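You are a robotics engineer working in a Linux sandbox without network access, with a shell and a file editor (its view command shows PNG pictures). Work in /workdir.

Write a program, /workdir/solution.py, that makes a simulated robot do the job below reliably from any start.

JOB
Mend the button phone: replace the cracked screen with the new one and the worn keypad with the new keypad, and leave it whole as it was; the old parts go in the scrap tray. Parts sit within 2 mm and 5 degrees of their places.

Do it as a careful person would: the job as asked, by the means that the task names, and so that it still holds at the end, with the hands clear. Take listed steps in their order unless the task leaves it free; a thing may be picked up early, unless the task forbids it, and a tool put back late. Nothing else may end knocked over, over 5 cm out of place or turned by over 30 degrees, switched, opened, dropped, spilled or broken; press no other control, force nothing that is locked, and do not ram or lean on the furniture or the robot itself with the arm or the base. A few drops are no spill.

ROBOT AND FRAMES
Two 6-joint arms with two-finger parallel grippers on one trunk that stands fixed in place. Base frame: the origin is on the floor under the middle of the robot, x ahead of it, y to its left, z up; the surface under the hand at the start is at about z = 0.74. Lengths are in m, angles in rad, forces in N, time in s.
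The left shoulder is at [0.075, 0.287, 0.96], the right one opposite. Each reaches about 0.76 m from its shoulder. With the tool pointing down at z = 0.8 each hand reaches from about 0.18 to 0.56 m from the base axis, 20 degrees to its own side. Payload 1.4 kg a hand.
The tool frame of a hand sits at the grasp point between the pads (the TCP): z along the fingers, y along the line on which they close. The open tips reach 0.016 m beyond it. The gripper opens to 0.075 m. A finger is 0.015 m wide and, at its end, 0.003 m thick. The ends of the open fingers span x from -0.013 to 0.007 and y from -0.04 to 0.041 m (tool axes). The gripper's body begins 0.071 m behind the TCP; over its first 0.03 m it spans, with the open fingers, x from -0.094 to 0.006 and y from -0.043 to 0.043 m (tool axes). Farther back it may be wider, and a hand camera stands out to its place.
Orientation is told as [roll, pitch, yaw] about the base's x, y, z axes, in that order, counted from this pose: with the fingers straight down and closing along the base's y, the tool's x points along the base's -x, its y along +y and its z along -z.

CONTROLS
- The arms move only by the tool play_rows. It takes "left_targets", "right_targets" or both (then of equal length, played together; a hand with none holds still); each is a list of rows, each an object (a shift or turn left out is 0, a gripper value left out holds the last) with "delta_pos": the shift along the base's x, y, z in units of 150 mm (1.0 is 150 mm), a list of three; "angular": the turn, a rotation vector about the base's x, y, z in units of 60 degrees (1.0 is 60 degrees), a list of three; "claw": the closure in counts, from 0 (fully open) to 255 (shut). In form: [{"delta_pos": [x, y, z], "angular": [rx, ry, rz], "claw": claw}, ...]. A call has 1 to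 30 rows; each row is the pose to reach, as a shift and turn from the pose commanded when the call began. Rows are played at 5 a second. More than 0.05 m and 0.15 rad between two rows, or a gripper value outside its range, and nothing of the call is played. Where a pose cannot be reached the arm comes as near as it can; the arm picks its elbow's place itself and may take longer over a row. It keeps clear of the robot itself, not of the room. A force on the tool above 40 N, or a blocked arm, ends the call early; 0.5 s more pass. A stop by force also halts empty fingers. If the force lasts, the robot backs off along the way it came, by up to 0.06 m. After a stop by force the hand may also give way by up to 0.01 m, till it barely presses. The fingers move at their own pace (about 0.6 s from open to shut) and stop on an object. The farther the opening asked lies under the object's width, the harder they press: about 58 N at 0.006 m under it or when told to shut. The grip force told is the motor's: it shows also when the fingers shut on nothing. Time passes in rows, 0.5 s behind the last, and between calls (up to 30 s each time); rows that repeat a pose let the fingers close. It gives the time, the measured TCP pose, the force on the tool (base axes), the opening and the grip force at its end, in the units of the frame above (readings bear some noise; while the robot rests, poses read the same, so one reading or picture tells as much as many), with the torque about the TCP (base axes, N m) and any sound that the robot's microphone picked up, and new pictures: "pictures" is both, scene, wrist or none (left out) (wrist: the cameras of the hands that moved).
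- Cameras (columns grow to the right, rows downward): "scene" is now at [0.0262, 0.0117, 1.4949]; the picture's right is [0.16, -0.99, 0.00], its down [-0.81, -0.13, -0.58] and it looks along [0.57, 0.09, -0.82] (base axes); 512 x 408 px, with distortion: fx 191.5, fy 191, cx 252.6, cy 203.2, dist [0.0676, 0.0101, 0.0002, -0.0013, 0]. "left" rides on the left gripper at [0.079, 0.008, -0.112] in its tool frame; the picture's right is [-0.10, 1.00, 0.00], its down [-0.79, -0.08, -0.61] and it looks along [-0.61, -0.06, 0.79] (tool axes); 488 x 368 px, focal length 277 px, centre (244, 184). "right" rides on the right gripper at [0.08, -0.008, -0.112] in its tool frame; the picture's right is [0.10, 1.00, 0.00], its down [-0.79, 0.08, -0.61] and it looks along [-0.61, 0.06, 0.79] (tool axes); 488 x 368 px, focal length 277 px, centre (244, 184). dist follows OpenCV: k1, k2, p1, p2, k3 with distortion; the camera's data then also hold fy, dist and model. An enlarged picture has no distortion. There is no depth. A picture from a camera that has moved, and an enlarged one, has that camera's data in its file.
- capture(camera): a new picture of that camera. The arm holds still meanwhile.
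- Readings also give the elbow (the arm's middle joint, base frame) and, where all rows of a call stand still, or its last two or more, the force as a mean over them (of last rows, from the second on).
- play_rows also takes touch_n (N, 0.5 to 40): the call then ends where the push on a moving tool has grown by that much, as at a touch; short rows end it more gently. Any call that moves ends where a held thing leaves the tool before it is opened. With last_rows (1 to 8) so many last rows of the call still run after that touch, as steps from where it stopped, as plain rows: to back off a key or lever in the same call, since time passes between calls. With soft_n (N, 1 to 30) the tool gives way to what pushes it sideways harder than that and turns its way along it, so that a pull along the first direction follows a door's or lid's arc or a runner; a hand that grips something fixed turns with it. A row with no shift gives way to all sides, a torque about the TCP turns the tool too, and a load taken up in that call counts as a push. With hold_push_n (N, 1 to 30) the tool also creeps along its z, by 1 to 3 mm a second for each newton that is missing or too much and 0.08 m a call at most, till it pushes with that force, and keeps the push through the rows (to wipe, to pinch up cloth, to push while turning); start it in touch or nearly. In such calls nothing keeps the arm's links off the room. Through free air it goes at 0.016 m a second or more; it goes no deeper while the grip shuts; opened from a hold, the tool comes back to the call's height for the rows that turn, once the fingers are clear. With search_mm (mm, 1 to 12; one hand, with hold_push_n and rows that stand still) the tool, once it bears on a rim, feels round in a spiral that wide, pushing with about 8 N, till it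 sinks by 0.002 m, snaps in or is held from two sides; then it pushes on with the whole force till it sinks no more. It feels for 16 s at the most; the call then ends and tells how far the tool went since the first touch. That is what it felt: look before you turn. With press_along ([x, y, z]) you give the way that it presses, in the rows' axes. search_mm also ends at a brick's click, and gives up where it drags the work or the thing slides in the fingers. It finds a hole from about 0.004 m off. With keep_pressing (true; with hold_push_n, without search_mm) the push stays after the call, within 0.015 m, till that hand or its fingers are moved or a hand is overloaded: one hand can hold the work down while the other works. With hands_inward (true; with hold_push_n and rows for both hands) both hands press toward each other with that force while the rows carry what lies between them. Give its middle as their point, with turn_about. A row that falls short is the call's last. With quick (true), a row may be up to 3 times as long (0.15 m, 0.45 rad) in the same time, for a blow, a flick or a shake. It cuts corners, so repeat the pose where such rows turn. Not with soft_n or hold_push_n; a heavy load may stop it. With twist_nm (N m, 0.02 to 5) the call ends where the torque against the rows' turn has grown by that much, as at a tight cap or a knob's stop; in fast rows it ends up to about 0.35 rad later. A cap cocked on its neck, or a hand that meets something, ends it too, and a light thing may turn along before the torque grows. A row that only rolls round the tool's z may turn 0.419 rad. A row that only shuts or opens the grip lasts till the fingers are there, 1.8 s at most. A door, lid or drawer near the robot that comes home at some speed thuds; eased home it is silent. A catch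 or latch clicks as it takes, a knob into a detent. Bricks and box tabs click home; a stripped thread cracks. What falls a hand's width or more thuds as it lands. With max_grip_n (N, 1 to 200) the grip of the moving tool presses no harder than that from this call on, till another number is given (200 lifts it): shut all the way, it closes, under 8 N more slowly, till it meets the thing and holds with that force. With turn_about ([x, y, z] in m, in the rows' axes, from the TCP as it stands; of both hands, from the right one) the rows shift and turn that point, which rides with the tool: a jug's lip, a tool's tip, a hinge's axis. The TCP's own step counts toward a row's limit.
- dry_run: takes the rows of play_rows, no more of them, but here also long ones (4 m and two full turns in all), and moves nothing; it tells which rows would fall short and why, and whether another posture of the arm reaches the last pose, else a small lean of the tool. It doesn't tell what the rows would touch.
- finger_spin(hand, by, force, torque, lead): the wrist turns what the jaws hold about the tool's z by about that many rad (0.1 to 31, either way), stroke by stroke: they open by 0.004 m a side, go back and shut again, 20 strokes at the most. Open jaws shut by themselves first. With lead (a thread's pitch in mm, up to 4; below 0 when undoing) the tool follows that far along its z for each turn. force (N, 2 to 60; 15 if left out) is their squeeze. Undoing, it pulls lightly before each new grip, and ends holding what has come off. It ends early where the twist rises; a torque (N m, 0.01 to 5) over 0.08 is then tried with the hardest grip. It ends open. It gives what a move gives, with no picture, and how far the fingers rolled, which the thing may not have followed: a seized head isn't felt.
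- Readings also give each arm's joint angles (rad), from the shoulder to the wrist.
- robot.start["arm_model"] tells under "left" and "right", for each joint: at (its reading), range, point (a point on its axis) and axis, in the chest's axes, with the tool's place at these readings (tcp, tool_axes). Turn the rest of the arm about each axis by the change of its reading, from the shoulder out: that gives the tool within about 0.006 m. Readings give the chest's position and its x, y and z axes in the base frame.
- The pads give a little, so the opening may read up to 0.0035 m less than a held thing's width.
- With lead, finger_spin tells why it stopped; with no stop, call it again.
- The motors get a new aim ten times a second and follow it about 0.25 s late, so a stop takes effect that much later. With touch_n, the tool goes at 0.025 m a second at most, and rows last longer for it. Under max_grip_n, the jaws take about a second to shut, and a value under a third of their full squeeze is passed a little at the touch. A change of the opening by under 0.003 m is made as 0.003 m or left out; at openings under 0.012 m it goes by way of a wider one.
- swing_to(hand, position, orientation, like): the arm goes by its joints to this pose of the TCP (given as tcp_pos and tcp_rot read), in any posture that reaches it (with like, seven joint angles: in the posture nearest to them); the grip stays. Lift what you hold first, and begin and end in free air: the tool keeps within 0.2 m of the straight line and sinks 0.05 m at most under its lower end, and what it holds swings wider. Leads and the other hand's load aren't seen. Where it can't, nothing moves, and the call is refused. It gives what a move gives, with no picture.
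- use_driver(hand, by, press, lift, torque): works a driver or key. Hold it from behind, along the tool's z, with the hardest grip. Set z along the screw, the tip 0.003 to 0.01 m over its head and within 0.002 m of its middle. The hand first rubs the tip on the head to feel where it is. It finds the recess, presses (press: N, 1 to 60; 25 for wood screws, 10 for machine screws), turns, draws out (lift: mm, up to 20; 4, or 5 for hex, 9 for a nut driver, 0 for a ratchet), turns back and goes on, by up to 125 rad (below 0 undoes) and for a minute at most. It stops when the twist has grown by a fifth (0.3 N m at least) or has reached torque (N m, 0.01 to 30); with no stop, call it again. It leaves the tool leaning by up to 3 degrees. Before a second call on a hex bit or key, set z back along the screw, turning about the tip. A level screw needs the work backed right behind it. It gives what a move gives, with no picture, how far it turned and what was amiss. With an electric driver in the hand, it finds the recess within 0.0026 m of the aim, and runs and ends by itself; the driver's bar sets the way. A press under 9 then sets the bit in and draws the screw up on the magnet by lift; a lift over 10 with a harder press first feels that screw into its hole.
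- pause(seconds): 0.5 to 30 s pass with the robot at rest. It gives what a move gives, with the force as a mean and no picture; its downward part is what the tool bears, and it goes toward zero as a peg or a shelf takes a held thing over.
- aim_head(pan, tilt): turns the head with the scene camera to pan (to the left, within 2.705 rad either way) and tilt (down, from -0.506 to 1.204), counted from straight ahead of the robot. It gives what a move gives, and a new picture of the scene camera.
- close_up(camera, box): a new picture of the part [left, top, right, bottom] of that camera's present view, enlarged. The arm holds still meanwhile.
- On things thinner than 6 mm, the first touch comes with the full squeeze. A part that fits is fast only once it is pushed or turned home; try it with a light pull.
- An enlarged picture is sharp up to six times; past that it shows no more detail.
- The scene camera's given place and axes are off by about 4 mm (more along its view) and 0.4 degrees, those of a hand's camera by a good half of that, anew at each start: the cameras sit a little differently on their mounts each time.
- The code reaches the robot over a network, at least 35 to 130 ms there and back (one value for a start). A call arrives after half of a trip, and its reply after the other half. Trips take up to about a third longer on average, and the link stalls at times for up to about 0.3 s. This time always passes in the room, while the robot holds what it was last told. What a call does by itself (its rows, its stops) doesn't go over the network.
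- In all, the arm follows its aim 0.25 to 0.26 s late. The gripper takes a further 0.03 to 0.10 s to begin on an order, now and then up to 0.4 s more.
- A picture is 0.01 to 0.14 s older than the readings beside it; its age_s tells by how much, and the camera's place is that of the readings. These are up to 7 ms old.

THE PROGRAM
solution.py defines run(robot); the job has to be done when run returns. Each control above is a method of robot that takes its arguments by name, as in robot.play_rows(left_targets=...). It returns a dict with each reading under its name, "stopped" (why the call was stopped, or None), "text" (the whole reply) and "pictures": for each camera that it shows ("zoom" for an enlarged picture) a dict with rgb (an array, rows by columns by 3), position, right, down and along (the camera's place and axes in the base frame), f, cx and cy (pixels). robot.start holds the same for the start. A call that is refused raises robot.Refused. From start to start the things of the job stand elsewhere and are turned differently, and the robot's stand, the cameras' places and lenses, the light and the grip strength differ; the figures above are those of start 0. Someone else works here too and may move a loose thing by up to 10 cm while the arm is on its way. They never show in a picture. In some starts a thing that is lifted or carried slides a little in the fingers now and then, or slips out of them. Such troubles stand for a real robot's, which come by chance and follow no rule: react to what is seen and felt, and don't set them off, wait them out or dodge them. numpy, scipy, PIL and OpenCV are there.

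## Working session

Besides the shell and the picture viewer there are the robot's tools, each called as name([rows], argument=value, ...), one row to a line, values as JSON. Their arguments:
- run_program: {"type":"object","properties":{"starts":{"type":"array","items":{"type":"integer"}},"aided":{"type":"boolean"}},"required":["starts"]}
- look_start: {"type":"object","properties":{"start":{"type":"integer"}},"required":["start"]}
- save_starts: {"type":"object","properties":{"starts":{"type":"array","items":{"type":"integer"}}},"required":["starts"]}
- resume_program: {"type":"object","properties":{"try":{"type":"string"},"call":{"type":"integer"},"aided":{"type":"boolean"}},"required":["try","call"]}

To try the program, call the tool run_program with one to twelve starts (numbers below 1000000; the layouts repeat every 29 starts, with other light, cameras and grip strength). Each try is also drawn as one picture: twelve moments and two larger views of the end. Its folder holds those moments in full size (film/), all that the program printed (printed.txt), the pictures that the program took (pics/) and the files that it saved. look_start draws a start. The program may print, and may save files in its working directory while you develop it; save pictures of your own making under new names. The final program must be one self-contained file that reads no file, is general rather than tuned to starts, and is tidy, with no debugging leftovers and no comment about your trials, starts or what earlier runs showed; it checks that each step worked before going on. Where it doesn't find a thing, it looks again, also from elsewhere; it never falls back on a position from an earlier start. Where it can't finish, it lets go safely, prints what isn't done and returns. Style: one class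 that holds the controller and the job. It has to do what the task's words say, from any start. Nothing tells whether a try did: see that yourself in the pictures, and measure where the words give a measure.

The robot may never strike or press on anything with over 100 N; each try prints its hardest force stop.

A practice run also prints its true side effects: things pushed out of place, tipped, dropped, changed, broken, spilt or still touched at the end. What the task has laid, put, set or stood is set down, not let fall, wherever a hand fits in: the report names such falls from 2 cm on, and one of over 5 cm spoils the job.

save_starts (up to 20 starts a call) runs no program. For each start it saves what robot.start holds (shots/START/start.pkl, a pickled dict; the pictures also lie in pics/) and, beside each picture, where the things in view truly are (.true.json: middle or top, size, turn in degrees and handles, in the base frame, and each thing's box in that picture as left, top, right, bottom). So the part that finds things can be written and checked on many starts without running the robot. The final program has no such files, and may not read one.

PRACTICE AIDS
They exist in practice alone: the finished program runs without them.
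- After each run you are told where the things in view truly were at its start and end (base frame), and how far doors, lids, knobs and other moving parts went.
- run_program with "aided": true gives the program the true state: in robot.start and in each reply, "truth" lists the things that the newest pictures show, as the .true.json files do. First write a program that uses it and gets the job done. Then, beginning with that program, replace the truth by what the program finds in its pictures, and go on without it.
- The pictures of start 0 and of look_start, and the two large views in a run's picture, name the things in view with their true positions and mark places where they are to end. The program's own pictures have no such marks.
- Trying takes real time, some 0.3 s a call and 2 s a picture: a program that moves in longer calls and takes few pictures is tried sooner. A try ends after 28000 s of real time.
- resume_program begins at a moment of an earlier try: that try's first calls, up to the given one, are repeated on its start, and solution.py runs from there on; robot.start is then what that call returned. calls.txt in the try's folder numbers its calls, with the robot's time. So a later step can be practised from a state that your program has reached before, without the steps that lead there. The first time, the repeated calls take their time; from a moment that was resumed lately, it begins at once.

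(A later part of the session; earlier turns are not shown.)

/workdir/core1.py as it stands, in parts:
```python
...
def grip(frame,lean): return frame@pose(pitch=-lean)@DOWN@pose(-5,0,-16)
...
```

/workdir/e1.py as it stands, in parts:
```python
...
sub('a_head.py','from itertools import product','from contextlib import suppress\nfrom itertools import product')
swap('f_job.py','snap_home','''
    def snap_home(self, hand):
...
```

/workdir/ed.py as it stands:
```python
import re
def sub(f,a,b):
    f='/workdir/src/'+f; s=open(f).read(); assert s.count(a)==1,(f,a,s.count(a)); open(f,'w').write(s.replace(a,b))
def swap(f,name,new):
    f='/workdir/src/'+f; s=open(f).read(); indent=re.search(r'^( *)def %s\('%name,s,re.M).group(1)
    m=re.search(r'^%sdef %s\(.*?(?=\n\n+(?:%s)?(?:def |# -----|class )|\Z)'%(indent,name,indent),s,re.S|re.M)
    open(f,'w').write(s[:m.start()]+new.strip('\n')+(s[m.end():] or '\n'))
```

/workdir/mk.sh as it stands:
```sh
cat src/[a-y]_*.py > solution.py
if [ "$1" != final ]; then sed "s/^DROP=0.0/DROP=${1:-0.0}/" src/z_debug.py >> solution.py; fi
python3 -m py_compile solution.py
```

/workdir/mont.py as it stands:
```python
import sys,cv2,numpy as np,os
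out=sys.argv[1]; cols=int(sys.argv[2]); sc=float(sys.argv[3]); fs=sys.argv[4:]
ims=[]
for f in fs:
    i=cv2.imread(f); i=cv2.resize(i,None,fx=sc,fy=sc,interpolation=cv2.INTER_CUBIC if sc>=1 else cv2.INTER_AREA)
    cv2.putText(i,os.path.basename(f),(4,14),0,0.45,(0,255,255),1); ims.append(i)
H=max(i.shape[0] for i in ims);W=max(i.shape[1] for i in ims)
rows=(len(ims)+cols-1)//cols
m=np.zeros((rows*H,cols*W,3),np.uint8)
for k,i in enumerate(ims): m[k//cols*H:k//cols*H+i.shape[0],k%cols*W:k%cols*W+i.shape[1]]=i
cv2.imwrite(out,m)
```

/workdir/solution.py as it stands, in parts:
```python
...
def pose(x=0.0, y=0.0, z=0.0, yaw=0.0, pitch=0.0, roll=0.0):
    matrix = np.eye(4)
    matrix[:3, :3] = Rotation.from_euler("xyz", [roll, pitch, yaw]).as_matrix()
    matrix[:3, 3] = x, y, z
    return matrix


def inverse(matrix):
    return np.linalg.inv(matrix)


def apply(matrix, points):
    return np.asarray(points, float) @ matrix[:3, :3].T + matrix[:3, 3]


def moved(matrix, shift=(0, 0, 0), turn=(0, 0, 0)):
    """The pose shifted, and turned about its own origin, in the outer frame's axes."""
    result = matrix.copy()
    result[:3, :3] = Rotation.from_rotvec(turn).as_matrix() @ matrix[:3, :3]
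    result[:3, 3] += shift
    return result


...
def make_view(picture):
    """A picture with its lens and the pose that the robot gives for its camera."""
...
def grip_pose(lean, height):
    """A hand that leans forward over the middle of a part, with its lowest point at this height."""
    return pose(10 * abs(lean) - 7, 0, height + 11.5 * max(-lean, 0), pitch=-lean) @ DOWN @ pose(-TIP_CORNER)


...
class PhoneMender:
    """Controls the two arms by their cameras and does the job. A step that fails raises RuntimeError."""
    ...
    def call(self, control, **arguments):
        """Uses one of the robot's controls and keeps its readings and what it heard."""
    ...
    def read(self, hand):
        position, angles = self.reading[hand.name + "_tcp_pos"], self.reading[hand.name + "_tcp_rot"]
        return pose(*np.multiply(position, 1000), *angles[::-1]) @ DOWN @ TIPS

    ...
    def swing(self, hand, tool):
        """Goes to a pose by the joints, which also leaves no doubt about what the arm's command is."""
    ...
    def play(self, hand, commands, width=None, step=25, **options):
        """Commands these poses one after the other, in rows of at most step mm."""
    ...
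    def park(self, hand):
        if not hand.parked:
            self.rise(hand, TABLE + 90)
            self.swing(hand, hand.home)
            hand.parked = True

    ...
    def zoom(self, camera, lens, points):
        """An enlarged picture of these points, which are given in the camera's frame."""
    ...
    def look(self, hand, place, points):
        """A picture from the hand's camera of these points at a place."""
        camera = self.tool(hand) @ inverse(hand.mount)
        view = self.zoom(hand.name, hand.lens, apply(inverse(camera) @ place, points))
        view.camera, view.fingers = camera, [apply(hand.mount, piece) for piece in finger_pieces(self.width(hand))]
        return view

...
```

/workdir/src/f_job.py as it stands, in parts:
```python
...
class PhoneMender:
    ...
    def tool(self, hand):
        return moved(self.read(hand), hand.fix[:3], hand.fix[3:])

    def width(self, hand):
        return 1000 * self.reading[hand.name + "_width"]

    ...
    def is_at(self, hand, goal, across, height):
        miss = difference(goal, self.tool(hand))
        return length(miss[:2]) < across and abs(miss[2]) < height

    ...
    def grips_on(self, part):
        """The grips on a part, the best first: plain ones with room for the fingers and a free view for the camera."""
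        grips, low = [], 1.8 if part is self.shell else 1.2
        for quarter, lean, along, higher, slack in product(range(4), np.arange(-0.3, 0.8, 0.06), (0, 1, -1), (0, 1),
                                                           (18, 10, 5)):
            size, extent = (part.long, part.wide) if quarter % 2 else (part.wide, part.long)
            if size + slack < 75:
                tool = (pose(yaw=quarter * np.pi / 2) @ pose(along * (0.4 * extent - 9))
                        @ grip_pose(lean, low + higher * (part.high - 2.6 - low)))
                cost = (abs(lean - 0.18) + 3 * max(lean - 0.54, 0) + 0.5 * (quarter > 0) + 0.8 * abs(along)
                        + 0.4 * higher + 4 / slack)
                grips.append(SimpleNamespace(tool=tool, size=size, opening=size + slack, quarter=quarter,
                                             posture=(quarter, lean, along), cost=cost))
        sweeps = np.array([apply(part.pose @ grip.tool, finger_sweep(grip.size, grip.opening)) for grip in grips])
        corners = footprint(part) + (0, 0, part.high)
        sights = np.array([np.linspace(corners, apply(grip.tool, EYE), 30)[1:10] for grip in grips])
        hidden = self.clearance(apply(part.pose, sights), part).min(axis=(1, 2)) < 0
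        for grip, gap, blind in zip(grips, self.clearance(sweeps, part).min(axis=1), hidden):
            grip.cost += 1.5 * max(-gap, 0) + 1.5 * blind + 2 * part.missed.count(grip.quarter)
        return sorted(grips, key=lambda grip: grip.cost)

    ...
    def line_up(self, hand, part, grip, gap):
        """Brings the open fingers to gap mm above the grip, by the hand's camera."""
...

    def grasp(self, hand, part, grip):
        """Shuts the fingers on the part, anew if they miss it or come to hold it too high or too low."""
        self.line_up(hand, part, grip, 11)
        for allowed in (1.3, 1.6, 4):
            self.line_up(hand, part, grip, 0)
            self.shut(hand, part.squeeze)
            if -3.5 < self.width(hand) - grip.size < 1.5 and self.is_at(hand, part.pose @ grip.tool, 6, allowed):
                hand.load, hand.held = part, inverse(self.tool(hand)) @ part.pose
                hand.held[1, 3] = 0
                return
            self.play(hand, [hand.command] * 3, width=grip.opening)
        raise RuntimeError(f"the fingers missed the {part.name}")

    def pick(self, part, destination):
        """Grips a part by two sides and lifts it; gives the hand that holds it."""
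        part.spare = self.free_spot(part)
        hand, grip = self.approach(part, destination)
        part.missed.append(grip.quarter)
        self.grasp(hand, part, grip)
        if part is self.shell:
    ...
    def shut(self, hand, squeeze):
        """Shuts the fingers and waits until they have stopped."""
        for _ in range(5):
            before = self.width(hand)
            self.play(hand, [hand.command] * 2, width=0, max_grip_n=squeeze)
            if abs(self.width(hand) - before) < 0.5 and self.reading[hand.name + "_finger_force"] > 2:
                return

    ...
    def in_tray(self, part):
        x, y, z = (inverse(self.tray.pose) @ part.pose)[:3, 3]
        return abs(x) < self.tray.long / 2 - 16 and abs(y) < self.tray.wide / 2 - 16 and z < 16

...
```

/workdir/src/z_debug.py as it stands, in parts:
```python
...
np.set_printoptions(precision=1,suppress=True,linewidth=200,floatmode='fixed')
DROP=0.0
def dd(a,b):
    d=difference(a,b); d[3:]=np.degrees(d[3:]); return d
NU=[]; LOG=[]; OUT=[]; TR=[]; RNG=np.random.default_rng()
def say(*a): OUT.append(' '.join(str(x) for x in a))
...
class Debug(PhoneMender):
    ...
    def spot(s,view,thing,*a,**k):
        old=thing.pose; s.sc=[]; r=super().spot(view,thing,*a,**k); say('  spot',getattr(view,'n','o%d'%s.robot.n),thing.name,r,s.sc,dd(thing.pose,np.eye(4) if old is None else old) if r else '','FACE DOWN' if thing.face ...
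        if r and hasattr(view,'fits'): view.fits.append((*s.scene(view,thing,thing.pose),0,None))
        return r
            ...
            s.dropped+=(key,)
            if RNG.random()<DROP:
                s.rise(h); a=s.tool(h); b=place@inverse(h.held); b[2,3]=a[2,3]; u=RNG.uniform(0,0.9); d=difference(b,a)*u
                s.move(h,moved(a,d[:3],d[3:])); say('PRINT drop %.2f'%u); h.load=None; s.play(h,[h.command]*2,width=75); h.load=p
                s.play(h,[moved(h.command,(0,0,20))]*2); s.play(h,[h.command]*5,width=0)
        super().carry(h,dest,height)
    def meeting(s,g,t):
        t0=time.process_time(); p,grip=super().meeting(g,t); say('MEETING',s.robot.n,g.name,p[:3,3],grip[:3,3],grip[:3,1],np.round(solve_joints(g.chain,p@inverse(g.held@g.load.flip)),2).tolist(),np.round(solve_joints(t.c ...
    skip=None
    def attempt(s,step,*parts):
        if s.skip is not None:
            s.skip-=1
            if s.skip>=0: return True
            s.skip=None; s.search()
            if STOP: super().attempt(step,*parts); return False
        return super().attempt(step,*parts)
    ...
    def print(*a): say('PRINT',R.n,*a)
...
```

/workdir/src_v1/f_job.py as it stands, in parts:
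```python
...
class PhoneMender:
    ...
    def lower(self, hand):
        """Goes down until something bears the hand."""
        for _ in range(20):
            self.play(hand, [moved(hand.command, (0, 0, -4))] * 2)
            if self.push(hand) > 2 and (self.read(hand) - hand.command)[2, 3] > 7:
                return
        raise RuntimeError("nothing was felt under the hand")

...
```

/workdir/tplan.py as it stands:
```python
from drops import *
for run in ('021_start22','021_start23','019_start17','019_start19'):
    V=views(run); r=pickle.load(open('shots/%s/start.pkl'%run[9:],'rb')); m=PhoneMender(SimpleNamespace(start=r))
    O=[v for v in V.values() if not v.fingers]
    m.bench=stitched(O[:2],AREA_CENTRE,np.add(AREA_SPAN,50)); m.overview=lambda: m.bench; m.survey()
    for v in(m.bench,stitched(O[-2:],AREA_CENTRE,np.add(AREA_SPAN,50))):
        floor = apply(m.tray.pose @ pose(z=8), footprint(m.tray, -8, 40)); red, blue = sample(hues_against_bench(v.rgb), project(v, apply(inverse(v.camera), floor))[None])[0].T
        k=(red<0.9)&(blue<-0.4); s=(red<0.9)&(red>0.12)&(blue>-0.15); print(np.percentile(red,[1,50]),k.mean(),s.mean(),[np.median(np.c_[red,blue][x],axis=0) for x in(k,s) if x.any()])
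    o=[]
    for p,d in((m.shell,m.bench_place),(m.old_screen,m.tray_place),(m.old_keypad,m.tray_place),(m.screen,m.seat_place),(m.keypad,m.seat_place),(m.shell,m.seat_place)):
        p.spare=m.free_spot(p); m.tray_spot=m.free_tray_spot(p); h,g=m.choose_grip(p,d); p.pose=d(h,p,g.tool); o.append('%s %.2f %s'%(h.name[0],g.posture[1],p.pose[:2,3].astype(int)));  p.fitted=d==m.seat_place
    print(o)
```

```bash
cd /workdir; cat src/[a-y]_*.py > solution.py; cat >> solution.py <<'E'

def run(robot):
    np.set_printoptions(precision=1,suppress=True,linewidth=200,floatmode='fixed')
    m=PhoneMender(robot); h=m.hands[0]; m.park(m.hands[1]); out=[]
    G=pose(550,20,830)@grip_pose(0.54,0); m.swing(h,G)
    def series(name,f,n=16):
        P=[]; t=m.reading['t']
        for k in range(n): f(k); P.append(m.read(h)[:3,3]-G[:3,3])
        P=np.array(P); out.append('%s dt %.1f std %s %s\n   %s'%(name,(m.reading['t']-t)/n,P[2::2].std(0),P[3::2].std(0),P[:,2]))
    A=lambda k,a: moved(G,(0,0,a*(k%2)))
    series('play 8',lambda k:m.play(h,[A(k,8)]*2))
    series('swing 8',lambda k:m.swing(h,A(k,8)))
    series('play 8 long hold',lambda k:m.play(h,[A(k,8)]*8))
    series('play 8 slow',lambda k:m.play(h,[A(k,8)]*2,step=1))
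    series('play 0.3',lambda k:m.play(h,[A(k,.3)]*2))
    series('swing 0.3',lambda k:m.swing(h,A(k,.3)))
    series('swing ramp',lambda k:m.swing(h,moved(G,(0,0,-k*.5))))
    series('play ramp',lambda k:m.play(h,[moved(G,(0,0,-8-k*.5))]*2))
    open('log.txt','w').write('\n'.join(out))
E
```

```text
(no output)
```

run_program(starts=[97], aided=true)

```text
start 97: the program ran to its end; ended at 163 s after 130 calls; force stops 0; side effects: none; picture: runs/038_start97/film.png
truly, at the start (base frame, m): new screen middle [0.484, -0.174, 0.756], turned -99.0 degrees; new keypad middle [0.401, -0.161, 0.757], turned -99.0 degrees; front shell middle [0.52, 0.02, 0.77], turned -90.0 degrees; cracked screen middle [0.546, 0.02, 0.769], turned -90.0 degrees; worn keypad middle [0.494, 0.02, 0.77], turned -90.0 degrees; mend scrap top [0.525, 0.22, 0.744], turned -90.0 degrees; small parts mat middle [0.443, -0.168, 0.746], turned -99.0 degrees; scrap tray middle [0.525, 0.22, 0.752], turned -90.0 degrees; press plate middle [0.495, -0.392, 0.756], turned -90.0 degrees; thumb nut middle [0.597, -0.32, 0.747], turned 0.0 degrees; thumb nut middle [0.597, -0.375, 0.747], turned 0.0 degrees
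truly, at the end (base frame, m): new screen middle [0.484, -0.174, 0.756], turned -99.0 degrees; new keypad middle [0.401, -0.161, 0.757], turned -99.0 degrees; front shell middle [0.52, 0.02, 0.77], turned -90.0 degrees; cracked screen middle [0.546, 0.02, 0.769], turned -90.0 degrees; worn keypad middle [0.494, 0.02, 0.77], turned -90.0 degrees; mend scrap top [0.525, 0.22, 0.744], turned -90.0 degrees; scrap tray middle [0.525, 0.22, 0.752], turned -90.0 degrees; leaflet middle [0.787, 0.052, 0.873], turned -107.0 degrees; small parts mat middle [0.443, -0.168, 0.746], turned -99.0 degrees; press plate middle [0.495, -0.392, 0.756], turned -90.0 degrees; thumb nut middle [0.597, -0.32, 0.747], turned 0.0 degrees; press base middle [0.495, -0.6, 0.767], turned -90.0 degrees; thumb nut middle [0.597, -0.375, 0.747], turned 0.0 degrees; thumb nut middle [0.597, -0.43, 0.747], turned 0.0 degrees; thumb nut middle [0.597, -0.485, 0.747], turned 0.0 degrees
```

```bash
cd /workdir; cat runs/038_start97/log.txt; bash mk.sh final
```

```text
play 8 dt 1.0 std [0.5 0.3 1.3] [0.5 0.5 1.3]
   [ 3.4  9.9  9.1 10.5  8.6  7.7  9.1  9.8  7.7  7.2  7.2 10.0  7.8  7.4  4.9  8.1]
swing 8 dt 0.8 std [0.5 0.4 0.8] [0.4 0.3 0.5]
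   [8.0 8.6 7.1 8.4 6.7 8.2 8.8 7.7 6.4 7.2 7.5 7.2 6.6 7.4 6.5 7.1]
play 8 long hold dt 2.2 std [0.2 0.2 0.8] [0.4 0.4 0.7]
   [7.5 6.4 6.2 6.3 4.8 6.5 5.1 5.1 4.9 6.0 3.4 5.6 4.3 5.2 5.2 7.4]
play 8 slow dt 2.6 std [0.5 0.2 1.1] [0.4 0.3 0.9]
   [5.4 6.8 6.5 8.6 6.4 7.9 4.3 8.7 4.2 6.5 4.3 6.7 4.4 7.0 3.7 7.0]
play 0.3 dt 1.0 std [0.0 0.0 0.1] [0.1 0.2 0.1]
   [2.8 2.7 2.7 2.7 2.7 2.6 2.6 2.6 2.6 2.5 2.5 2.5 2.5 2.4 2.4 2.3]
swing 0.3 dt 0.8 std [0.0 0.0 0.0] [0.0 0.0 0.0]
   [2.3 2.4 2.4 2.4 2.4 2.4 2.4 2.4 2.4 2.3 2.3 2.3 2.3 2.3 2.3 2.3]
swing ramp dt 0.8 std [0.3 0.2 1.2] [0.3 0.4 1.3]
   [ 2.3  2.3  2.1  2.1  2.1  2.0  2.0  1.9  0.2  0.2  0.4  0.1 -0.5 -0.9 -0.9 -1.4]
play ramp dt 1.0 std [0.2 0.2 1.4] [0.2 0.2 1.5]
   [-1.5 -2.3 -2.3 -2.4 -2.7 -2.8 -2.6 -2.9 -3.0 -4.9 -5.1 -5.2 -5.4 -5.5 -5.6 -6.7]
```

```bash
cd /workdir; ls v | grep -vi '^[0-9]*.png' | head -40; ls runs | head -8; ls runs/001*/pics | head -30; grep -il leaflet old/* *.py 2>/dev/null | head
```

```text
024_start22_62.png
024_start23_11.png
024_start23_127.png
025_start24_115.png
025_start29_46.png
026_start32_11.png
026_start33_122.png
026_start36_52.png
a.png
b.png
c.png
m.png
m0.png
m1.png
m2.png
002_start1
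004_start7
005_start9
006_start0
006_start13
006_start27
007_start4
008_start10ls: cannot access 'runs/001*/pics': No such file or directory
```

```bash
cd /workdir; cat src/[a-y]_*.py > solution.py; cat >> solution.py <<'E'

def run(robot):
    m=PhoneMender(robot)
    for h in m.hands: m.park(h)
    lens=make_view(m.call("aim_head",pan=-0.1,tilt=0.72)["pictures"]["scene"])
    m.zoom("scene",lens,apply(inverse(lens.camera),[(702,-84+y,873+z) for y in(-110,110) for z in(-90,90)]))
    h=m.hands[1]; m.swing(h,pose(560,-100,830)@grip_pose(1.9,0))
    m.look(h,np.eye(4),[(702,-84+y,873+z) for y in(-110,110) for z in(-90,90)])
E
```

```text
(no output)
```

run_program(starts=[100], aided=true)

```text
start 100: the program crashed; ended at 4 s after 5 calls; force stops 0; side effects: none; picture: runs/039_start100/film.png
truly, at the start (base frame, m): new screen middle [0.509, -0.174, 0.756], turned -104.0 degrees; new keypad middle [0.427, -0.154, 0.757], turned -104.0 degrees; front shell middle [0.47, -0.03, 0.77], turned -90.0 degrees; cracked screen middle [0.496, -0.03, 0.769], turned -90.0 degrees; worn keypad middle [0.444, -0.03, 0.77], turned -90.0 degrees; mend scrap top [0.475, 0.17, 0.744], turned -90.0 degrees; small parts mat middle [0.468, -0.164, 0.746], turned -104.0 degrees; scrap tray middle [0.475, 0.17, 0.752], turned -90.0 degrees; thumb nut middle [0.547, -0.37, 0.747], turned 0.0 degrees; press plate middle [0.445, -0.442, 0.756], turned -90.0 degrees; leaflet middle [0.702, -0.084, 0.873], turned -83.0 degrees; thumb nut middle [0.547, -0.425, 0.747], turned 0.0 degrees
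truly, at the end (base frame, m): new screen middle [0.509, -0.174, 0.756], turned -104.0 degrees; new keypad middle [0.427, -0.154, 0.757], turned -104.0 degrees; front shell middle [0.47, -0.03, 0.77], turned -90.0 degrees; cracked screen middle [0.496, -0.03, 0.769], turned -90.0 degrees; worn keypad middle [0.444, -0.03, 0.77], turned -90.0 degrees; mend scrap top [0.475, 0.17, 0.744], turned -90.0 degrees; press plate middle [0.445, -0.442, 0.756], turned -90.0 degrees; thumb nut middle [0.547, -0.425, 0.747], turned 0.0 degrees; thumb nut middle [0.547, -0.37, 0.747], turned 0.0 degrees; thumb nut middle [0.547, -0.48, 0.747], turned 0.0 degrees; press base middle [0.445, -0.65, 0.767], turned -90.0 degrees; thumb nut middle [0.547, -0.535, 0.747], turned 0.0 degrees; small parts mat middle [0.468, -0.164, 0.746], turned -104.0 degrees; scrap tray middle [0.475, 0.17, 0.752], turned -90.0 degrees
Traceback (most recent call last):
  File "solution.py", line 581, in call
    reply = getattr(self.robot, control)(**arguments)
Refused: it found no way there; nothing moved

The above exception was the direct cause of the following exception:

Traceback (most recent call last):
  File "solution.py", line 614, in swing
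    reply = self.call("swing_to", hand=hand.name, position=(tcp[:3, 3] / 1000).tolist(),
  File "solution.py", line 583, in call
    raise RuntimeError(f"{control} was refused: {refusal}") from refusal
RuntimeError: swing_to was refused: it found no way there; nothing moved

During handling of the above exception, another exception occurred:

Traceback (most recent call last):
  File "solution.py", line 1359, in run
    h=m.hands[1]; m.swing(h,pose(560,-100,830)@grip_pose(1.9,0))
                  ~~~~~~~^^^^^^^^^^^^^^^^^^^^^^^^^^^^^^^^^^^^^^^
  File "solution.py", line 618, in swing
    path = np.linspace(self.joints_for(hand, hand.command), self.joints_for(hand, tool), 12)
                                                            ~~~~~~~~~~~~~~~^^^^^^^^^^^^
  File "solution.py", line 605, in joints_for
    raise RuntimeError(f"the {hand.name} hand cannot reach there")
RuntimeError: the right hand cannot reach there
```

```bash
cd /workdir; bash mk.sh final; python3 mont.py v/m.png 2 1 runs/039_start100/pics/*zoom.png
```

```text
(no output)
```

View /workdir/v/m.png

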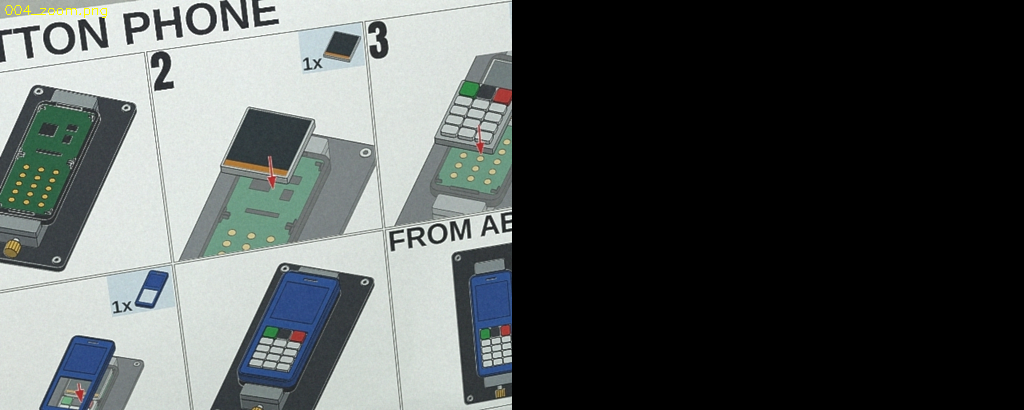

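```bash
cd /workdir; cat > e2.py <<'E'
from ed import *
sub('f_job.py','for allowed in (1.3, 1.6, 4):','for allowed in (1.3, 1.6, 2.2, 4):')
sub('f_job.py','2 * part.missed.count(grip.quarter)','0.8 * part.missed.count(grip.quarter) ** 2')
sub('z_debug.py','DROP=0.0\n','DROP=0.0\nLIE=0.0\n')
sub('z_debug.py','''    skip=None
''','''    blind=None; lied=()
    def lie(s,*things):
        a=RNG.uniform(0,2*np.pi); d=RNG.uniform(25,100); c=things[0].pose; M=moved(c,(d*np.cos(a),d*np.sin(a),0),(0,0,RNG.uniform(-.4,.4)))@inverse(c)
        for t in things: t.pose=M@t.pose
        say('PRINT lie',things[0].name,dd(things[0].pose,c)[[0,1,5]])
    def scrap(s,p):
        if p.name not in s.lied and RNG.random()<LIE: s.lie(s.tray,*[o for o in (s.old_screen,s.old_keypad) if s.in_tray(o)])
        s.lied+=(p.name,); super().scrap(p)
    def install(s,p):
        if p.name not in s.lied and RNG.random()<LIE:
            if p is s.shell: s.lie(p)
            else: s.lie(s.mat,*[o for o in (s.screen,s.keypad) if not o.installed])
            if RNG.random()<.5: s.blind=p; say('PRINT blind')
        s.lied+=(p.name,); super().install(p)
    def search_by_hand(s,t):
        say('PRINT by hand',t.name); s.blind=None; super().search_by_hand(t)
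    skip=None
''')
sub('z_debug.py','''        old=thing.pose; s.sc=[]; r=''','''        if thing is s.blind and not view.fingers: return False
        old=thing.pose; s.sc=[]; r=''')
E
python3 e2.py; cat > mk.sh <<'E'
cat src/[a-y]_*.py > solution.py
if [ "$1" != final ]; then sed "s/^DROP=0.0/DROP=${1:-0.0}/;s/^LIE=0.0/LIE=${2:-0.0}/" src/z_debug.py >> solution.py; fi
python3 -m py_compile solution.py
E
bash mk.sh 0.0 0.55; grep -n "^DROP\|^LIE" solution.py
```

```text
1357:DROP=0.0
1358:LIE=0.55
```

run_program(starts=[109,110,111,112,113,114], aided=true)

```text
start 109: the program ran to its end; ended at 604 s after 428 calls; force stops 0; side effects: none; picture: runs/040_start109/film.png
truly, at the start (base frame, m): new screen middle [0.575, -0.279, 0.756], turned -118.0 degrees; new keypad middle [0.501, -0.239, 0.757], turned -118.0 degrees; front shell middle [0.47, -0.08, 0.77], turned -90.0 degrees; cracked screen middle [0.496, -0.08, 0.769], turned -90.0 degrees; worn keypad middle [0.444, -0.08, 0.77], turned -90.0 degrees; mend scrap top [0.475, 0.12, 0.744], turned -90.0 degrees; scrap tray middle [0.475, 0.12, 0.752], turned -90.0 degrees; small parts mat middle [0.538, -0.259, 0.746], turned -118.0 degrees; press plate middle [0.445, -0.492, 0.756], turned -90.0 degrees; thumb nut middle [0.547, -0.42, 0.747], turned 0.0 degrees; thumb nut middle [0.547, -0.475, 0.747], turned 0.0 degrees; thumb nut middle [0.547, -0.53, 0.747], turned 0.0 degrees
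truly, at the end (base frame, m): new screen middle [0.496, -0.08, 0.769], turned -90.0 degrees; new keypad middle [0.444, -0.08, 0.77], turned -90.0 degrees; front shell middle [0.47, -0.08, 0.77], turned -90.0 degrees; cracked screen middle [0.511, 0.122, 0.747], turned -111.0 degrees; worn keypad middle [0.442, 0.121, 0.748], turned -115.0 degrees; mend scrap top [0.475, 0.12, 0.744], turned -90.0 degrees; press plate middle [0.445, -0.492, 0.756], turned -90.0 degrees; thumb nut middle [0.547, -0.42, 0.747], turned 0.0 degrees; thumb nut middle [0.547, -0.475, 0.747], turned 0.0 degrees; thumb nut middle [0.547, -0.53, 0.747], turned 0.0 degrees; small parts mat middle [0.538, -0.259, 0.746], turned -118.0 degrees; thumb nut middle [0.547, -0.585, 0.747], turned 0.0 degrees; press base middle [0.445, -0.7, 0.767], turned -90.0 degrees; scrap tray middle [0.475, 0.12, 0.752], turned -90.0 degrees
lie scrap tray [44.0 66.3 11.7]; 71 the scrap tray is not where it was; lie scrap tray [-32.6  79.5 -20.5]; 152 the scrap tray is not where it was; lie front shell [53.5 15.9  7.2]; 428 The phone is mended.

start 110: the program ran to its end; ended at 587 s after 397 calls; force stops 0; side effects: none; picture: runs/040_start110/film.png
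truly, at the start (base frame, m): new screen middle [0.514, -0.117, 0.756], turned -98.0 degrees; new keypad middle [0.431, -0.106, 0.757], turned -98.0 degrees; front shell middle [0.52, 0.02, 0.77], turned -90.0 degrees; cracked screen middle [0.546, 0.02, 0.769], turned -90.0 degrees; worn keypad middle [0.494, 0.02, 0.77], turned -90.0 degrees; mend scrap top [0.525, 0.22, 0.744], turned -90.0 degrees; small parts mat middle [0.472, -0.111, 0.746], turned -98.0 degrees; scrap tray middle [0.525, 0.22, 0.752], turned -90.0 degrees; press plate middle [0.495, -0.392, 0.756], turned -90.0 degrees; thumb nut middle [0.597, -0.32, 0.747], turned 0.0 degrees; thumb nut middle [0.597, -0.375, 0.747], turned 0.0 degrees
truly, at the end (base frame, m): new screen middle [0.546, 0.02, 0.769], turned -90.0 degrees; new keypad middle [0.494, 0.02, 0.77], turned -90.0 degrees; front shell middle [0.52, 0.02, 0.77], turned -90.0 degrees; cracked screen middle [0.561, 0.22, 0.747], turned -98.0 degrees; worn keypad middle [0.494, 0.22, 0.748], turned -99.0 degrees; mend scrap top [0.525, 0.22, 0.744], turned -90.0 degrees; press plate middle [0.495, -0.392, 0.756], turned -90.0 degrees; press base middle [0.495, -0.6, 0.767], turned -90.0 degrees; scrap tray middle [0.525, 0.22, 0.752], turned -90.0 degrees; thumb nut middle [0.597, -0.375, 0.747], turned 0.0 degrees; thumb nut middle [0.597, -0.43, 0.747], turned 0.0 degrees; thumb nut middle [0.597, -0.32, 0.747], turned 0.0 degrees; thumb nut middle [0.597, -0.485, 0.747], turned 0.0 degrees; small parts mat middle [0.472, -0.111, 0.746], turned -98.0 degrees
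lie scrap tray [-35.8  52.5  20.4]; 71 the scrap tray is not where it was; lie parts mat [ 22.5  21.6 -21.0]; blind; lie front shell [12.2 97.7 11.1]; 397 The phone is mended.

start 111: the program ran to its end; ended at 594 s after 413 calls; force stops 0; side effects: none; picture: runs/040_start111/film.png
truly, at the start (base frame, m): new screen middle [0.539, -0.111, 0.756], turned -74.0 degrees; new keypad middle [0.458, -0.134, 0.757], turned -74.0 degrees; front shell middle [0.47, 0.02, 0.77], turned -90.0 degrees; cracked screen middle [0.496, 0.02, 0.769], turned -90.0 degrees; worn keypad middle [0.444, 0.02, 0.77], turned -90.0 degrees; mend scrap top [0.475, 0.22, 0.744], turned -90.0 degrees; scrap tray middle [0.475, 0.22, 0.752], turned -90.0 degrees; press plate middle [0.445, -0.392, 0.756], turned -90.0 degrees; press base middle [0.445, -0.6, 0.767], turned -90.0 degrees; thumb nut middle [0.547, -0.43, 0.747], turned 0.0 degrees; thumb nut middle [0.547, -0.485, 0.747], turned 0.0 degrees; thumb nut middle [0.547, -0.375, 0.747], turned 0.0 degrees; thumb nut middle [0.547, -0.32, 0.747], turned 0.0 degrees; small parts mat middle [0.498, -0.123, 0.746], turned -74.0 degrees; leaflet middle [0.761, 0.1, 0.873], turned -99.0 degrees
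truly, at the end (base frame, m): new screen middle [0.496, 0.02, 0.769], turned -90.0 degrees; new keypad middle [0.444, 0.02, 0.77], turned -90.0 degrees; front shell middle [0.47, 0.02, 0.77], turned -90.0 degrees; cracked screen middle [0.51, 0.219, 0.747], turned -100.0 degrees; worn keypad middle [0.442, 0.22, 0.748], turned -102.0 degrees; mend scrap top [0.475, 0.22, 0.744], turned -90.0 degrees; press plate middle [0.445, -0.392, 0.756], turned -90.0 degrees; press base middle [0.445, -0.6, 0.767], turned -90.0 degrees; scrap tray middle [0.475, 0.22, 0.752], turned -90.0 degrees; thumb nut middle [0.547, -0.375, 0.747], turned 0.0 degrees; thumb nut middle [0.547, -0.43, 0.747], turned 0.0 degrees; thumb nut middle [0.547, -0.32, 0.747], turned 0.0 degrees; thumb nut middle [0.547, -0.485, 0.747], turned 0.0 degrees; small parts mat middle [0.498, -0.123, 0.746], turned -74.0 degrees
88 the fingers missed the cracked screen; lie scrap tray [-58.6 -55.2  -6.6]; 166 the scrap tray is not where it was; lie parts mat [ 29.0 -19.0  -8.3]; blind; lie parts mat [ 17.9 -34.7   6.2]; 413 The phone is mended.

start 112: the program ran to its end; ended at 522 s after 383 calls; force stops 0; side effects: none; picture: runs/040_start112/film.png
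truly, at the start (base frame, m): new screen middle [0.529, -0.192, 0.756], turned -81.0 degrees; new keypad middle [0.446, -0.205, 0.757], turned -81.0 degrees; front shell middle [0.47, -0.03, 0.77], turned -90.0 degrees; cracked screen middle [0.496, -0.03, 0.769], turned -90.0 degrees; worn keypad middle [0.444, -0.03, 0.77], turned -90.0 degrees; mend scrap top [0.475, 0.17, 0.744], turned -90.0 degrees; scrap tray middle [0.475, 0.17, 0.752], turned -90.0 degrees; press plate middle [0.445, -0.442, 0.756], turned -90.0 degrees; press base middle [0.445, -0.65, 0.767], turned -90.0 degrees; thumb nut middle [0.547, -0.48, 0.747], turned 0.0 degrees; thumb nut middle [0.547, -0.535, 0.747], turned 0.0 degrees; thumb nut middle [0.547, -0.425, 0.747], turned 0.0 degrees; thumb nut middle [0.547, -0.37, 0.747], turned 0.0 degrees; small parts mat middle [0.488, -0.198, 0.746], turned -81.0 degrees
truly, at the end (base frame, m): new screen middle [0.496, -0.03, 0.769], turned -90.0 degrees; new keypad middle [0.444, -0.03, 0.77], turned -90.0 degrees; front shell middle [0.47, -0.03, 0.77], turned -90.0 degrees; cracked screen middle [0.511, 0.17, 0.747], turned -105.0 degrees; worn keypad middle [0.447, 0.17, 0.748], turned -107.0 degrees; mend scrap top [0.475, 0.17, 0.744], turned -90.0 degrees; press plate middle [0.445, -0.442, 0.756], turned -90.0 degrees; thumb nut middle [0.547, -0.425, 0.747], turned 0.0 degrees; thumb nut middle [0.547, -0.37, 0.747], turned 0.0 degrees; thumb nut middle [0.547, -0.48, 0.747], turned 0.0 degrees; small parts mat middle [0.488, -0.198, 0.746], turned -81.0 degrees; press base middle [0.445, -0.65, 0.767], turned -90.0 degrees; scrap tray middle [0.475, 0.17, 0.752], turned -90.0 degrees; thumb nut middle [0.547, -0.535,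 0.747], turned 0.0 degrees
lie scrap tray [-78.1 -35.3   3.3]; 86 the scrap tray is not where it was; lie parts mat [16.3 34.2 14.5]; blind; by hand new keypad; lie front shell [-62.9   1.8  -2.1]; 383 The phone is mended.

start 113: the program ran to its end; ended at 689 s after 425 calls; force stops 0; side effects: none; picture: runs/040_start113/film.png
truly, at the start (base frame, m): new screen middle [0.464, -0.049, 0.756], turned -72.0 degrees; new keypad middle [0.384, -0.075, 0.757], turned -72.0 degrees; front shell middle [0.47, 0.07, 0.77], turned -90.0 degrees; cracked screen middle [0.496, 0.07, 0.769], turned -90.0 degrees; worn keypad middle [0.444, 0.07, 0.77], turned -90.0 degrees; mend scrap top [0.475, 0.27, 0.744], turned -90.0 degrees; scrap tray middle [0.475, 0.27, 0.752], turned -90.0 degrees; press plate middle [0.445, -0.342, 0.756], turned -90.0 degrees; press base middle [0.445, -0.55, 0.767], turned -90.0 degrees; thumb nut middle [0.547, -0.435, 0.747], turned 0.0 degrees; thumb nut middle [0.547, -0.38, 0.747], turned 0.0 degrees; small parts mat middle [0.424, -0.062, 0.746], turned -72.0 degrees; thumb nut middle [0.547, -0.325, 0.747], turned 0.0 degrees; thumb nut middle [0.547, -0.27, 0.747], turned 0.0 degrees; glued phone middle [0.42, -0.74, 0.745], turned -90.0 degrees
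truly, at the end (base frame, m): new screen middle [0.496, 0.07, 0.769], turned -90.0 degrees; new keypad middle [0.444, 0.07, 0.77], turned -90.0 degrees; front shell middle [0.47, 0.07, 0.77], turned -90.0 degrees; cracked screen middle [0.523, 0.275, 0.747], turned -91.0 degrees; worn keypad middle [0.454, 0.27, 0.748], turned -93.0 degrees; mend scrap top [0.475, 0.27, 0.744], turned -90.0 degrees; press plate middle [0.445, -0.342, 0.756], turned -90.0 degrees; press base middle [0.445, -0.55, 0.767], turned -90.0 degrees; scrap tray middle [0.475, 0.27, 0.752], turned -90.0 degrees; thumb nut middle [0.547, -0.38, 0.747], turned 0.0 degrees; thumb nut middle [0.547, -0.435, 0.747], turned 0.0 degrees; thumb nut middle [0.547, -0.325, 0.747], turned 0.0 degrees; thumb nut middle [0.547, -0.27, 0.747], turned 0.0 degrees; small parts mat middle [0.424, -0.062, 0.746], turned -72.0 degrees; glued phone middle [0.42, -0.74, 0.745], turned -90.0 degrees
lie scrap tray [41.2 -9.0  5.3]; lie scrap tray [-95.6  25.9   5.1]; 121 the scrap tray is not where it was; lie parts mat [-14.8 -44.2  -8.5]; blind; by hand new screen; lie parts mat [-75.9  -5.0   1.7]; blind; by hand new keypad; lie front shell [ 83.8 -40.3   6.2]; blind; by hand front shell; 425 The phone is mended.

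start 114: the program ran to its end; ended at 655 s after 383 calls; force stops 0; side effects: none; picture: runs/040_start114/film.png
truly, at the start (base frame, m): new screen middle [0.53, -0.146, 0.756], turned -74.0 degrees; new keypad middle [0.449, -0.17, 0.757], turned -74.0 degrees; front shell middle [0.47, -0.03, 0.77], turned -90.0 degrees; cracked screen middle [0.496, -0.03, 0.769], turned -90.0 degrees; worn keypad middle [0.444, -0.03, 0.77], turned -90.0 degrees; small parts mat middle [0.489, -0.158, 0.746], turned -74.0 degrees; scrap tray middle [0.475, 0.17, 0.752], turned -90.0 degrees; press plate middle [0.445, -0.442, 0.756], turned -90.0 degrees; thumb nut middle [0.547, -0.37, 0.747], turned 0.0 degrees; thumb nut middle [0.547, -0.425, 0.747], turned 0.0 degrees; thumb nut middle [0.547, -0.48, 0.747], turned 0.0 degrees; leaflet middle [0.723, 0.059, 0.873], turned -91.0 degrees; thumb nut middle [0.547, -0.535, 0.747], turned 0.0 degrees
truly, at the end (base frame, m): new screen middle [0.496, -0.03, 0.769], turned -90.0 degrees; new keypad middle [0.444, -0.03, 0.77], turned -90.0 degrees; front shell middle [0.47, -0.03, 0.77], turned -90.0 degrees; cracked screen middle [0.513, 0.17, 0.747], turned -106.0 degrees; worn keypad middle [0.442, 0.171, 0.748], turned -110.0 degrees; mend scrap top [0.475, 0.17, 0.744], turned -90.0 degrees; press plate middle [0.445, -0.442, 0.756], turned -90.0 degrees; thumb nut middle [0.547, -0.425, 0.747], turned 0.0 degrees; thumb nut middle [0.547, -0.37, 0.747], turned 0.0 degrees; thumb nut middle [0.547, -0.48, 0.747], turned 0.0 degrees; press base middle [0.445, -0.65, 0.767], turned -90.0 degrees; thumb nut middle [0.547, -0.535, 0.747], turned 0.0 degrees; scrap tray middle [0.475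, 0.17, 0.752], turned -90.0 degrees; small parts mat middle [0.489, -0.158, 0.746], turned -74.0 degrees
lie scrap tray [17.8 82.8  9.1]; 102 the scrap tray is not where it was; lie parts mat [ 62.6 -49.1 -18.4]; blind; by hand new screen; lie parts mat [-67.5  13.8  -7.6]; blind; by hand new keypad; lie front shell [20.4 59.8 22.2]; blind; by hand front shell; 383 The phone is mended.
```

```bash
cd /workdir; python3 audit.py 40 | head -1; n=$(grep -n "missed" runs/040_start111/log.txt | head -1 | cut -d: -f1); sed -n "$((n-14)),$((n+26))p" runs/040_start111/log.txt | grep -v "spot o" | cut -c1-130;  awk '$1>=50 && $1<=90' runs/040_start111/trace.txt | grep  "shut" | cut -c1-140; grep calib runs/040_start111/log.txt; grep -h "picked" runs/040_start111/log.txt
```

```text
-force 6 med -4.6 -8.60@40/113:44lay_down -6.40@40/110:36lay_down -5.90@40/111:38lay_down
  settle [-0.5 -0.4 -0.1 -0.3 -0.1 -0.2] 0 [-0.5 -0.4 -0.1 -0.3 -0.1 -0.2]
  sight 49 phone 0.86 [ 0.1 -1.5  1.2 -0.2 -0.2 -0.1]
  settle [ 0.2 -0.4  0.5 -0.2  0.1  0.1] 0 [ 0.2 -0.4  0.5 -0.2  0.1  0.1]
  sight 51 phone 0.86 [-1.5 -0.2 -1.4  0.1  0.2  0.0]
  settle [ 1.7 -0.2  1.9 -0.2 -0.2  0.1] 6 [ 0.4 -0.4  0.2 -0.5  0.2 -0.3]
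  sight 58 phone 0.86 [ 0.4  0.4  0.1 -0.0  0.0  0.1]
  settle [-1.1  1.0  0.2  0.0  0.3 -0.1] 2 [ 0.4  0.7 -0.1 -0.2 -0.1  0.1]
  sight 65 phone 0.85 [-0.5 -0.5  0.1  0.1 -0.1 -0.0]
  settle [ 0.9  1.2 -0.2 -0.3  0.0  0.1] 5 [ 0.2 -0.1 -0.5 -1.0  0.5 -0.2]
  sight 71 phone 0.86 [ 0.8  0.6 -0.2 -0.1  0.1 -0.0]
  settle [-0.1  0.9  0.4 -0.2  0.3 -0.1] 1 [ 0.2  0.5 -0.1 -0.6  0.3  0.1]
  sight 77 phone 0.85 [-0.5 -0.5  0.2  0.1 -0.1 -0.0]
  settle [-0.9  1.6 -0.0  0.1  0.2 -0.0] 3 [ 0.3  0.7 -0.1 -0.3  0.1  0.0]
  sight 85 phone 0.87 [-0.0  0.2 -0.3 -0.0  0.0  0.1]
PRINT 88 Mishap: the fingers missed the cracked screen
GRIP 93 cracked screen [483.3  22.3 766.9  -2.8   3.3  -2.2] left [0.0, 0.36, 0.0] z 3.4 open 18 cost 1.2 0s
  sight 96 phone 0.97 [ 0.1 -1.3 -0.6  0.2  0.4 -0.4]
  spot 97 cracked screen True [1.73] [ 1.8  0.7 -0.7  2.5 -3.5  2.0] 
GRIP 97 cracked screen [485.2  22.9 766.2  -0.3  -0.2  -0.2] left [0.0, 0.3, 0.0] z 3.0 open 18 cost 1.1 0s
  settle [-0.2  1.0  1.1  0.1 -0.0 -0.1] 0 [-0.2  1.0  1.1  0.1 -0.0 -0.1]
  sight 99 cracked screen 0.93 [-0.2  0.3  0.7  0.2 -0.1 -0.0]
  settle [ 1.1 -0.6  4.5 -0.2 -0.2 -0.2] 8 [-1.3  0.8 -0.5 -0.2  0.5 -0.0]
  sight 109 cracked screen 0.87 [ 0.5  0.9  0.2 -0.0  0.1  0.1]
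  settle [-1.8 -0.0 -0.7 -0.2  0.4 -0.1] 4 [ 0.1  0.1 -0.5 -0.2 -0.1 -0.0]
  sight 114 cracked screen 0.88 [ 0.0  0.2  0.4  0.0 -0.0  0.1]
  settle [ 0.0 -0.1 -0.9 -0.2 -0.1 -0.1] 8 [-1.0  0.5 -0.1  0.2  0.1 -0.2]
  sight 123 cracked screen 0.88 [-0.4 -0.5 -0.1  0.0 -0.0 -0.1]
  sight 127 cracked screen 0.94 0.77 [ 0.8 -0.1  0.3 -1.0 -0.1  0.1]
 picked 127 w 40.3 corner [-5.2  0.1  1.2] [  1.3 -17.2  -0.3]
  sight 131 scrap tray 1.00 [-2.1  2.0 -2.0 -0.1  1.0  0.7]
  press 0 [-0.4, -0.9, 0.5] [ 0.2 -0.8 -0.1  0.1 -0.0 -0.0]
  spot 142 cracked screen True [1.72] [-0.1 -0.3  0.2 -0.2  1.2 -0.3] 
PRINT lie scrap tray [-58.6 -55.2  -6.6]
GRIP 142 worn keypad [433.9  22.8 766.0   0.0   0.0  -0.2] left [0.0, 0.18, 0.0] z 2.3 open 18 cost 0.2 0s
  sight 146 phone 0.97 [-0.9  1.4  1.2  0.0 -0.5 -0.3]
59 l shut [486.6  23.6 768.6] lag [ 3  2  1 -6  2  2] [0.9, -0.2, 1.1] w44.9 16.9
60 l shut [486.6  23.6 768.6] lag [ 3  2  1 -6  2  2] [1.7, 0.1, 1.4] w44.9 16.6
72 l shut [485.8  24.1 768.9] lag [ 0  0 -7 -4 -8  2] [1.0, 0.3, -1.0] w44.6 16.4
73 l shut [485.8  24.1 768.9] lag [ 0  0 -7 -4 -8  2] [0.4, 0.4, -0.3] w44.6 16.3
78 l shut [488.6  24.7 768.9] lag [ 1  2 -3  1 -5  3] [0.0, 0.5, 0.2] w44.9 17.0
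79 l shut [488.6  24.7 768.9] lag [ 1  2 -3  1 -5  3] [-0.7, 0.8, -0.2] w44.9 16.3
86 l shut [487.9  24.2 768.6] lag [ 2 -1  2 -3 -1  2] [-1.5, 1.0, 0.3] w44.9 16.4
87 l shut [487.9  24.2 768.6] lag [ 2 -1  2 -3 -1  2] [-1.6, 1.9, -0.6] w44.9 16.8
 calib left 0.89 [-2.1 -2.6  2.9 -0.1  0.1 -0.1] [-12.9   1.4   1.7  -2.9  -0.2  -0.2]
 calib right 0.88 [-0.7  3.4  1.7 -0.1  0.0 -0.1] [ -9.0 -10.4  -3.7  -2.3   2.6  -2.5]
 picked 30 w 49.0 corner [-4.2 -0.0  2.0] [  0.1 -13.6   0.1]
 picked 127 w 40.3 corner [-5.2  0.1  1.2] [  1.3 -17.2  -0.3]
 picked 162 w 40.1 corner [-5.8  0.0  1.8] [ -0.0 -10.4  -0.1]
 picked 197 w 40.1 corner [-5.1 -0.0  1.8] [ -0.4 -10.7   0.2]
 picked 234 w 40.1 corner [-0.9  0.0  1.6] [  0.1 -28.8  -0.1]
 picked 298 w 40.1 corner [-3.9  0.0  0.1] [  0.5 -17.8  -0.3]
 picked 347 w 49.0 corner [-5.1 -0.0  2.1] [  0.2 -14.2   0.2]
```

```bash
cd /workdir; cat > t26.py <<'E'
import glob,re,collections
import numpy as np
C=collections.Counter(); H=collections.defaultdict(list)
for r in sorted(glob.glob('runs/0*')):
    if int(r[5:8])<32: continue
    try: L=open(r+'/log.txt').read(); T=[l.split() for l in open(r+'/trace.txt') if l.strip()]
    except: continue
    G=[(int(a),b) for a,b in re.findall(r'GRIP (\d+) ([a-z ]+) \[',L)]
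    for a,b in zip(T,T[1:]):
        if a[2]=='shut' and b[2]!='shut':
            name=[g for n,g in G if n<=int(a[0])][-1]; w=float(a[-2][1:])
            size=49 if 'shell' in name else 40
            C[name,'ok' if b[2]!='grasp' else 'wide' if w>size+2 else 'narrow' if w<size-3 else 'height']+=1
    for m in re.finditer(r' picked (\d+) w \S+ corner \[(.*?)\]',L):
        H[[g for n,g in G if n<=int(m[1])][-1]].append(float(m[2].split()[2]))
for k in sorted(C): print(k,C[k])
for k in H: print(k,np.percentile(H[k],[0,5,25,50,75,95,100]))
E
python3 t26.py
```

```text
('cracked screen', 'height') 7
('cracked screen', 'narrow') 1
('cracked screen', 'ok') 61
('cracked screen', 'wide') 14
('front shell', 'height') 16
('front shell', 'ok') 119
('new keypad', 'height') 10
('new keypad', 'ok') 62
('new keypad', 'wide') 1
('new screen', 'height') 12
('new screen', 'narrow') 2
('new screen', 'ok') 62
('new screen', 'wide') 1
('worn keypad', 'height') 7
('worn keypad', 'ok') 62
('worn keypad', 'wide') 12
front shell [0.   0.6  1.25 1.5  1.9  2.81 4.5 ]
cracked screen [-0.3  0.3  0.7  1.1  1.6  2.3  2.8]
worn keypad [0.3   0.5   0.8   1.05  1.475 2.09  3.6  ]
new screen [-0.4    0.     0.6    1.1    1.475  1.8    2.3  ]
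new keypad [-0.4 -0.1  0.4  0.8  1.2  1.7  2. ]
```

```bash
cd /workdir; cat > e3.py <<'E'
from ed import *
sub('f_job.py','grips, low = [], 1.8 if part is self.shell else 1.2','grips, low = [], 1.8 if part is self.shell or part.fitted else 1.2')
swap('f_job.py','grasp','''
    def grasp(self, hand, part, grip):
        """Shuts the fingers on the part, anew if they miss it or come to hold it too high or too low.

        Fingers that have caught what lies under the part try higher, fingers that have caught nothing lower."""
        self.line_up(hand, part, grip, 11)
        for allowed in (1.3, 1.6, 2.2, 4):
            self.line_up(hand, part, grip, 0)
            self.shut(hand, part.squeeze)
            excess = self.width(hand) - grip.size
            if not -3.5 < excess < 1.5:
                grip.tool = pose(z=np.copysign(0.6, excess)) @ grip.tool
            elif self.is_at(hand, part.pose @ grip.tool, 6, allowed):
                hand.load, hand.held = part, inverse(self.tool(hand)) @ part.pose
                hand.held[1, 3] = 0
                return
            self.play(hand, [hand.command] * 3, width=grip.opening)
        raise RuntimeError(f"the fingers missed the {part.name}")
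''')
E
grep -q "excess" src/f_job.py || python3 e3.py; bash mk.sh; timeout 500 python3 tplan.py | tail -2; grep -n "^DROP\|^LIE\|excess" solution.py
```

```text
[0.45 1.53] 0.07375 0.0 [array([ 0.5 , -0.65], dtype=float32)]
['r 0.24 [336  57]', 'l 0.54 [511 166]', 'l 0.36 [443 167]', 'r 0.36 [496 -32]', 'r 0.18 [444 -32]', 'r 0.24 [470 -32]']
1085:            excess = self.width(hand) - grip.size
1086:            if not -3.5 < excess < 1.5:
1087:                grip.tool = pose(z=np.copysign(0.6, excess)) @ grip.tool
1362:DROP=0.0
1363:LIE=0.0
```

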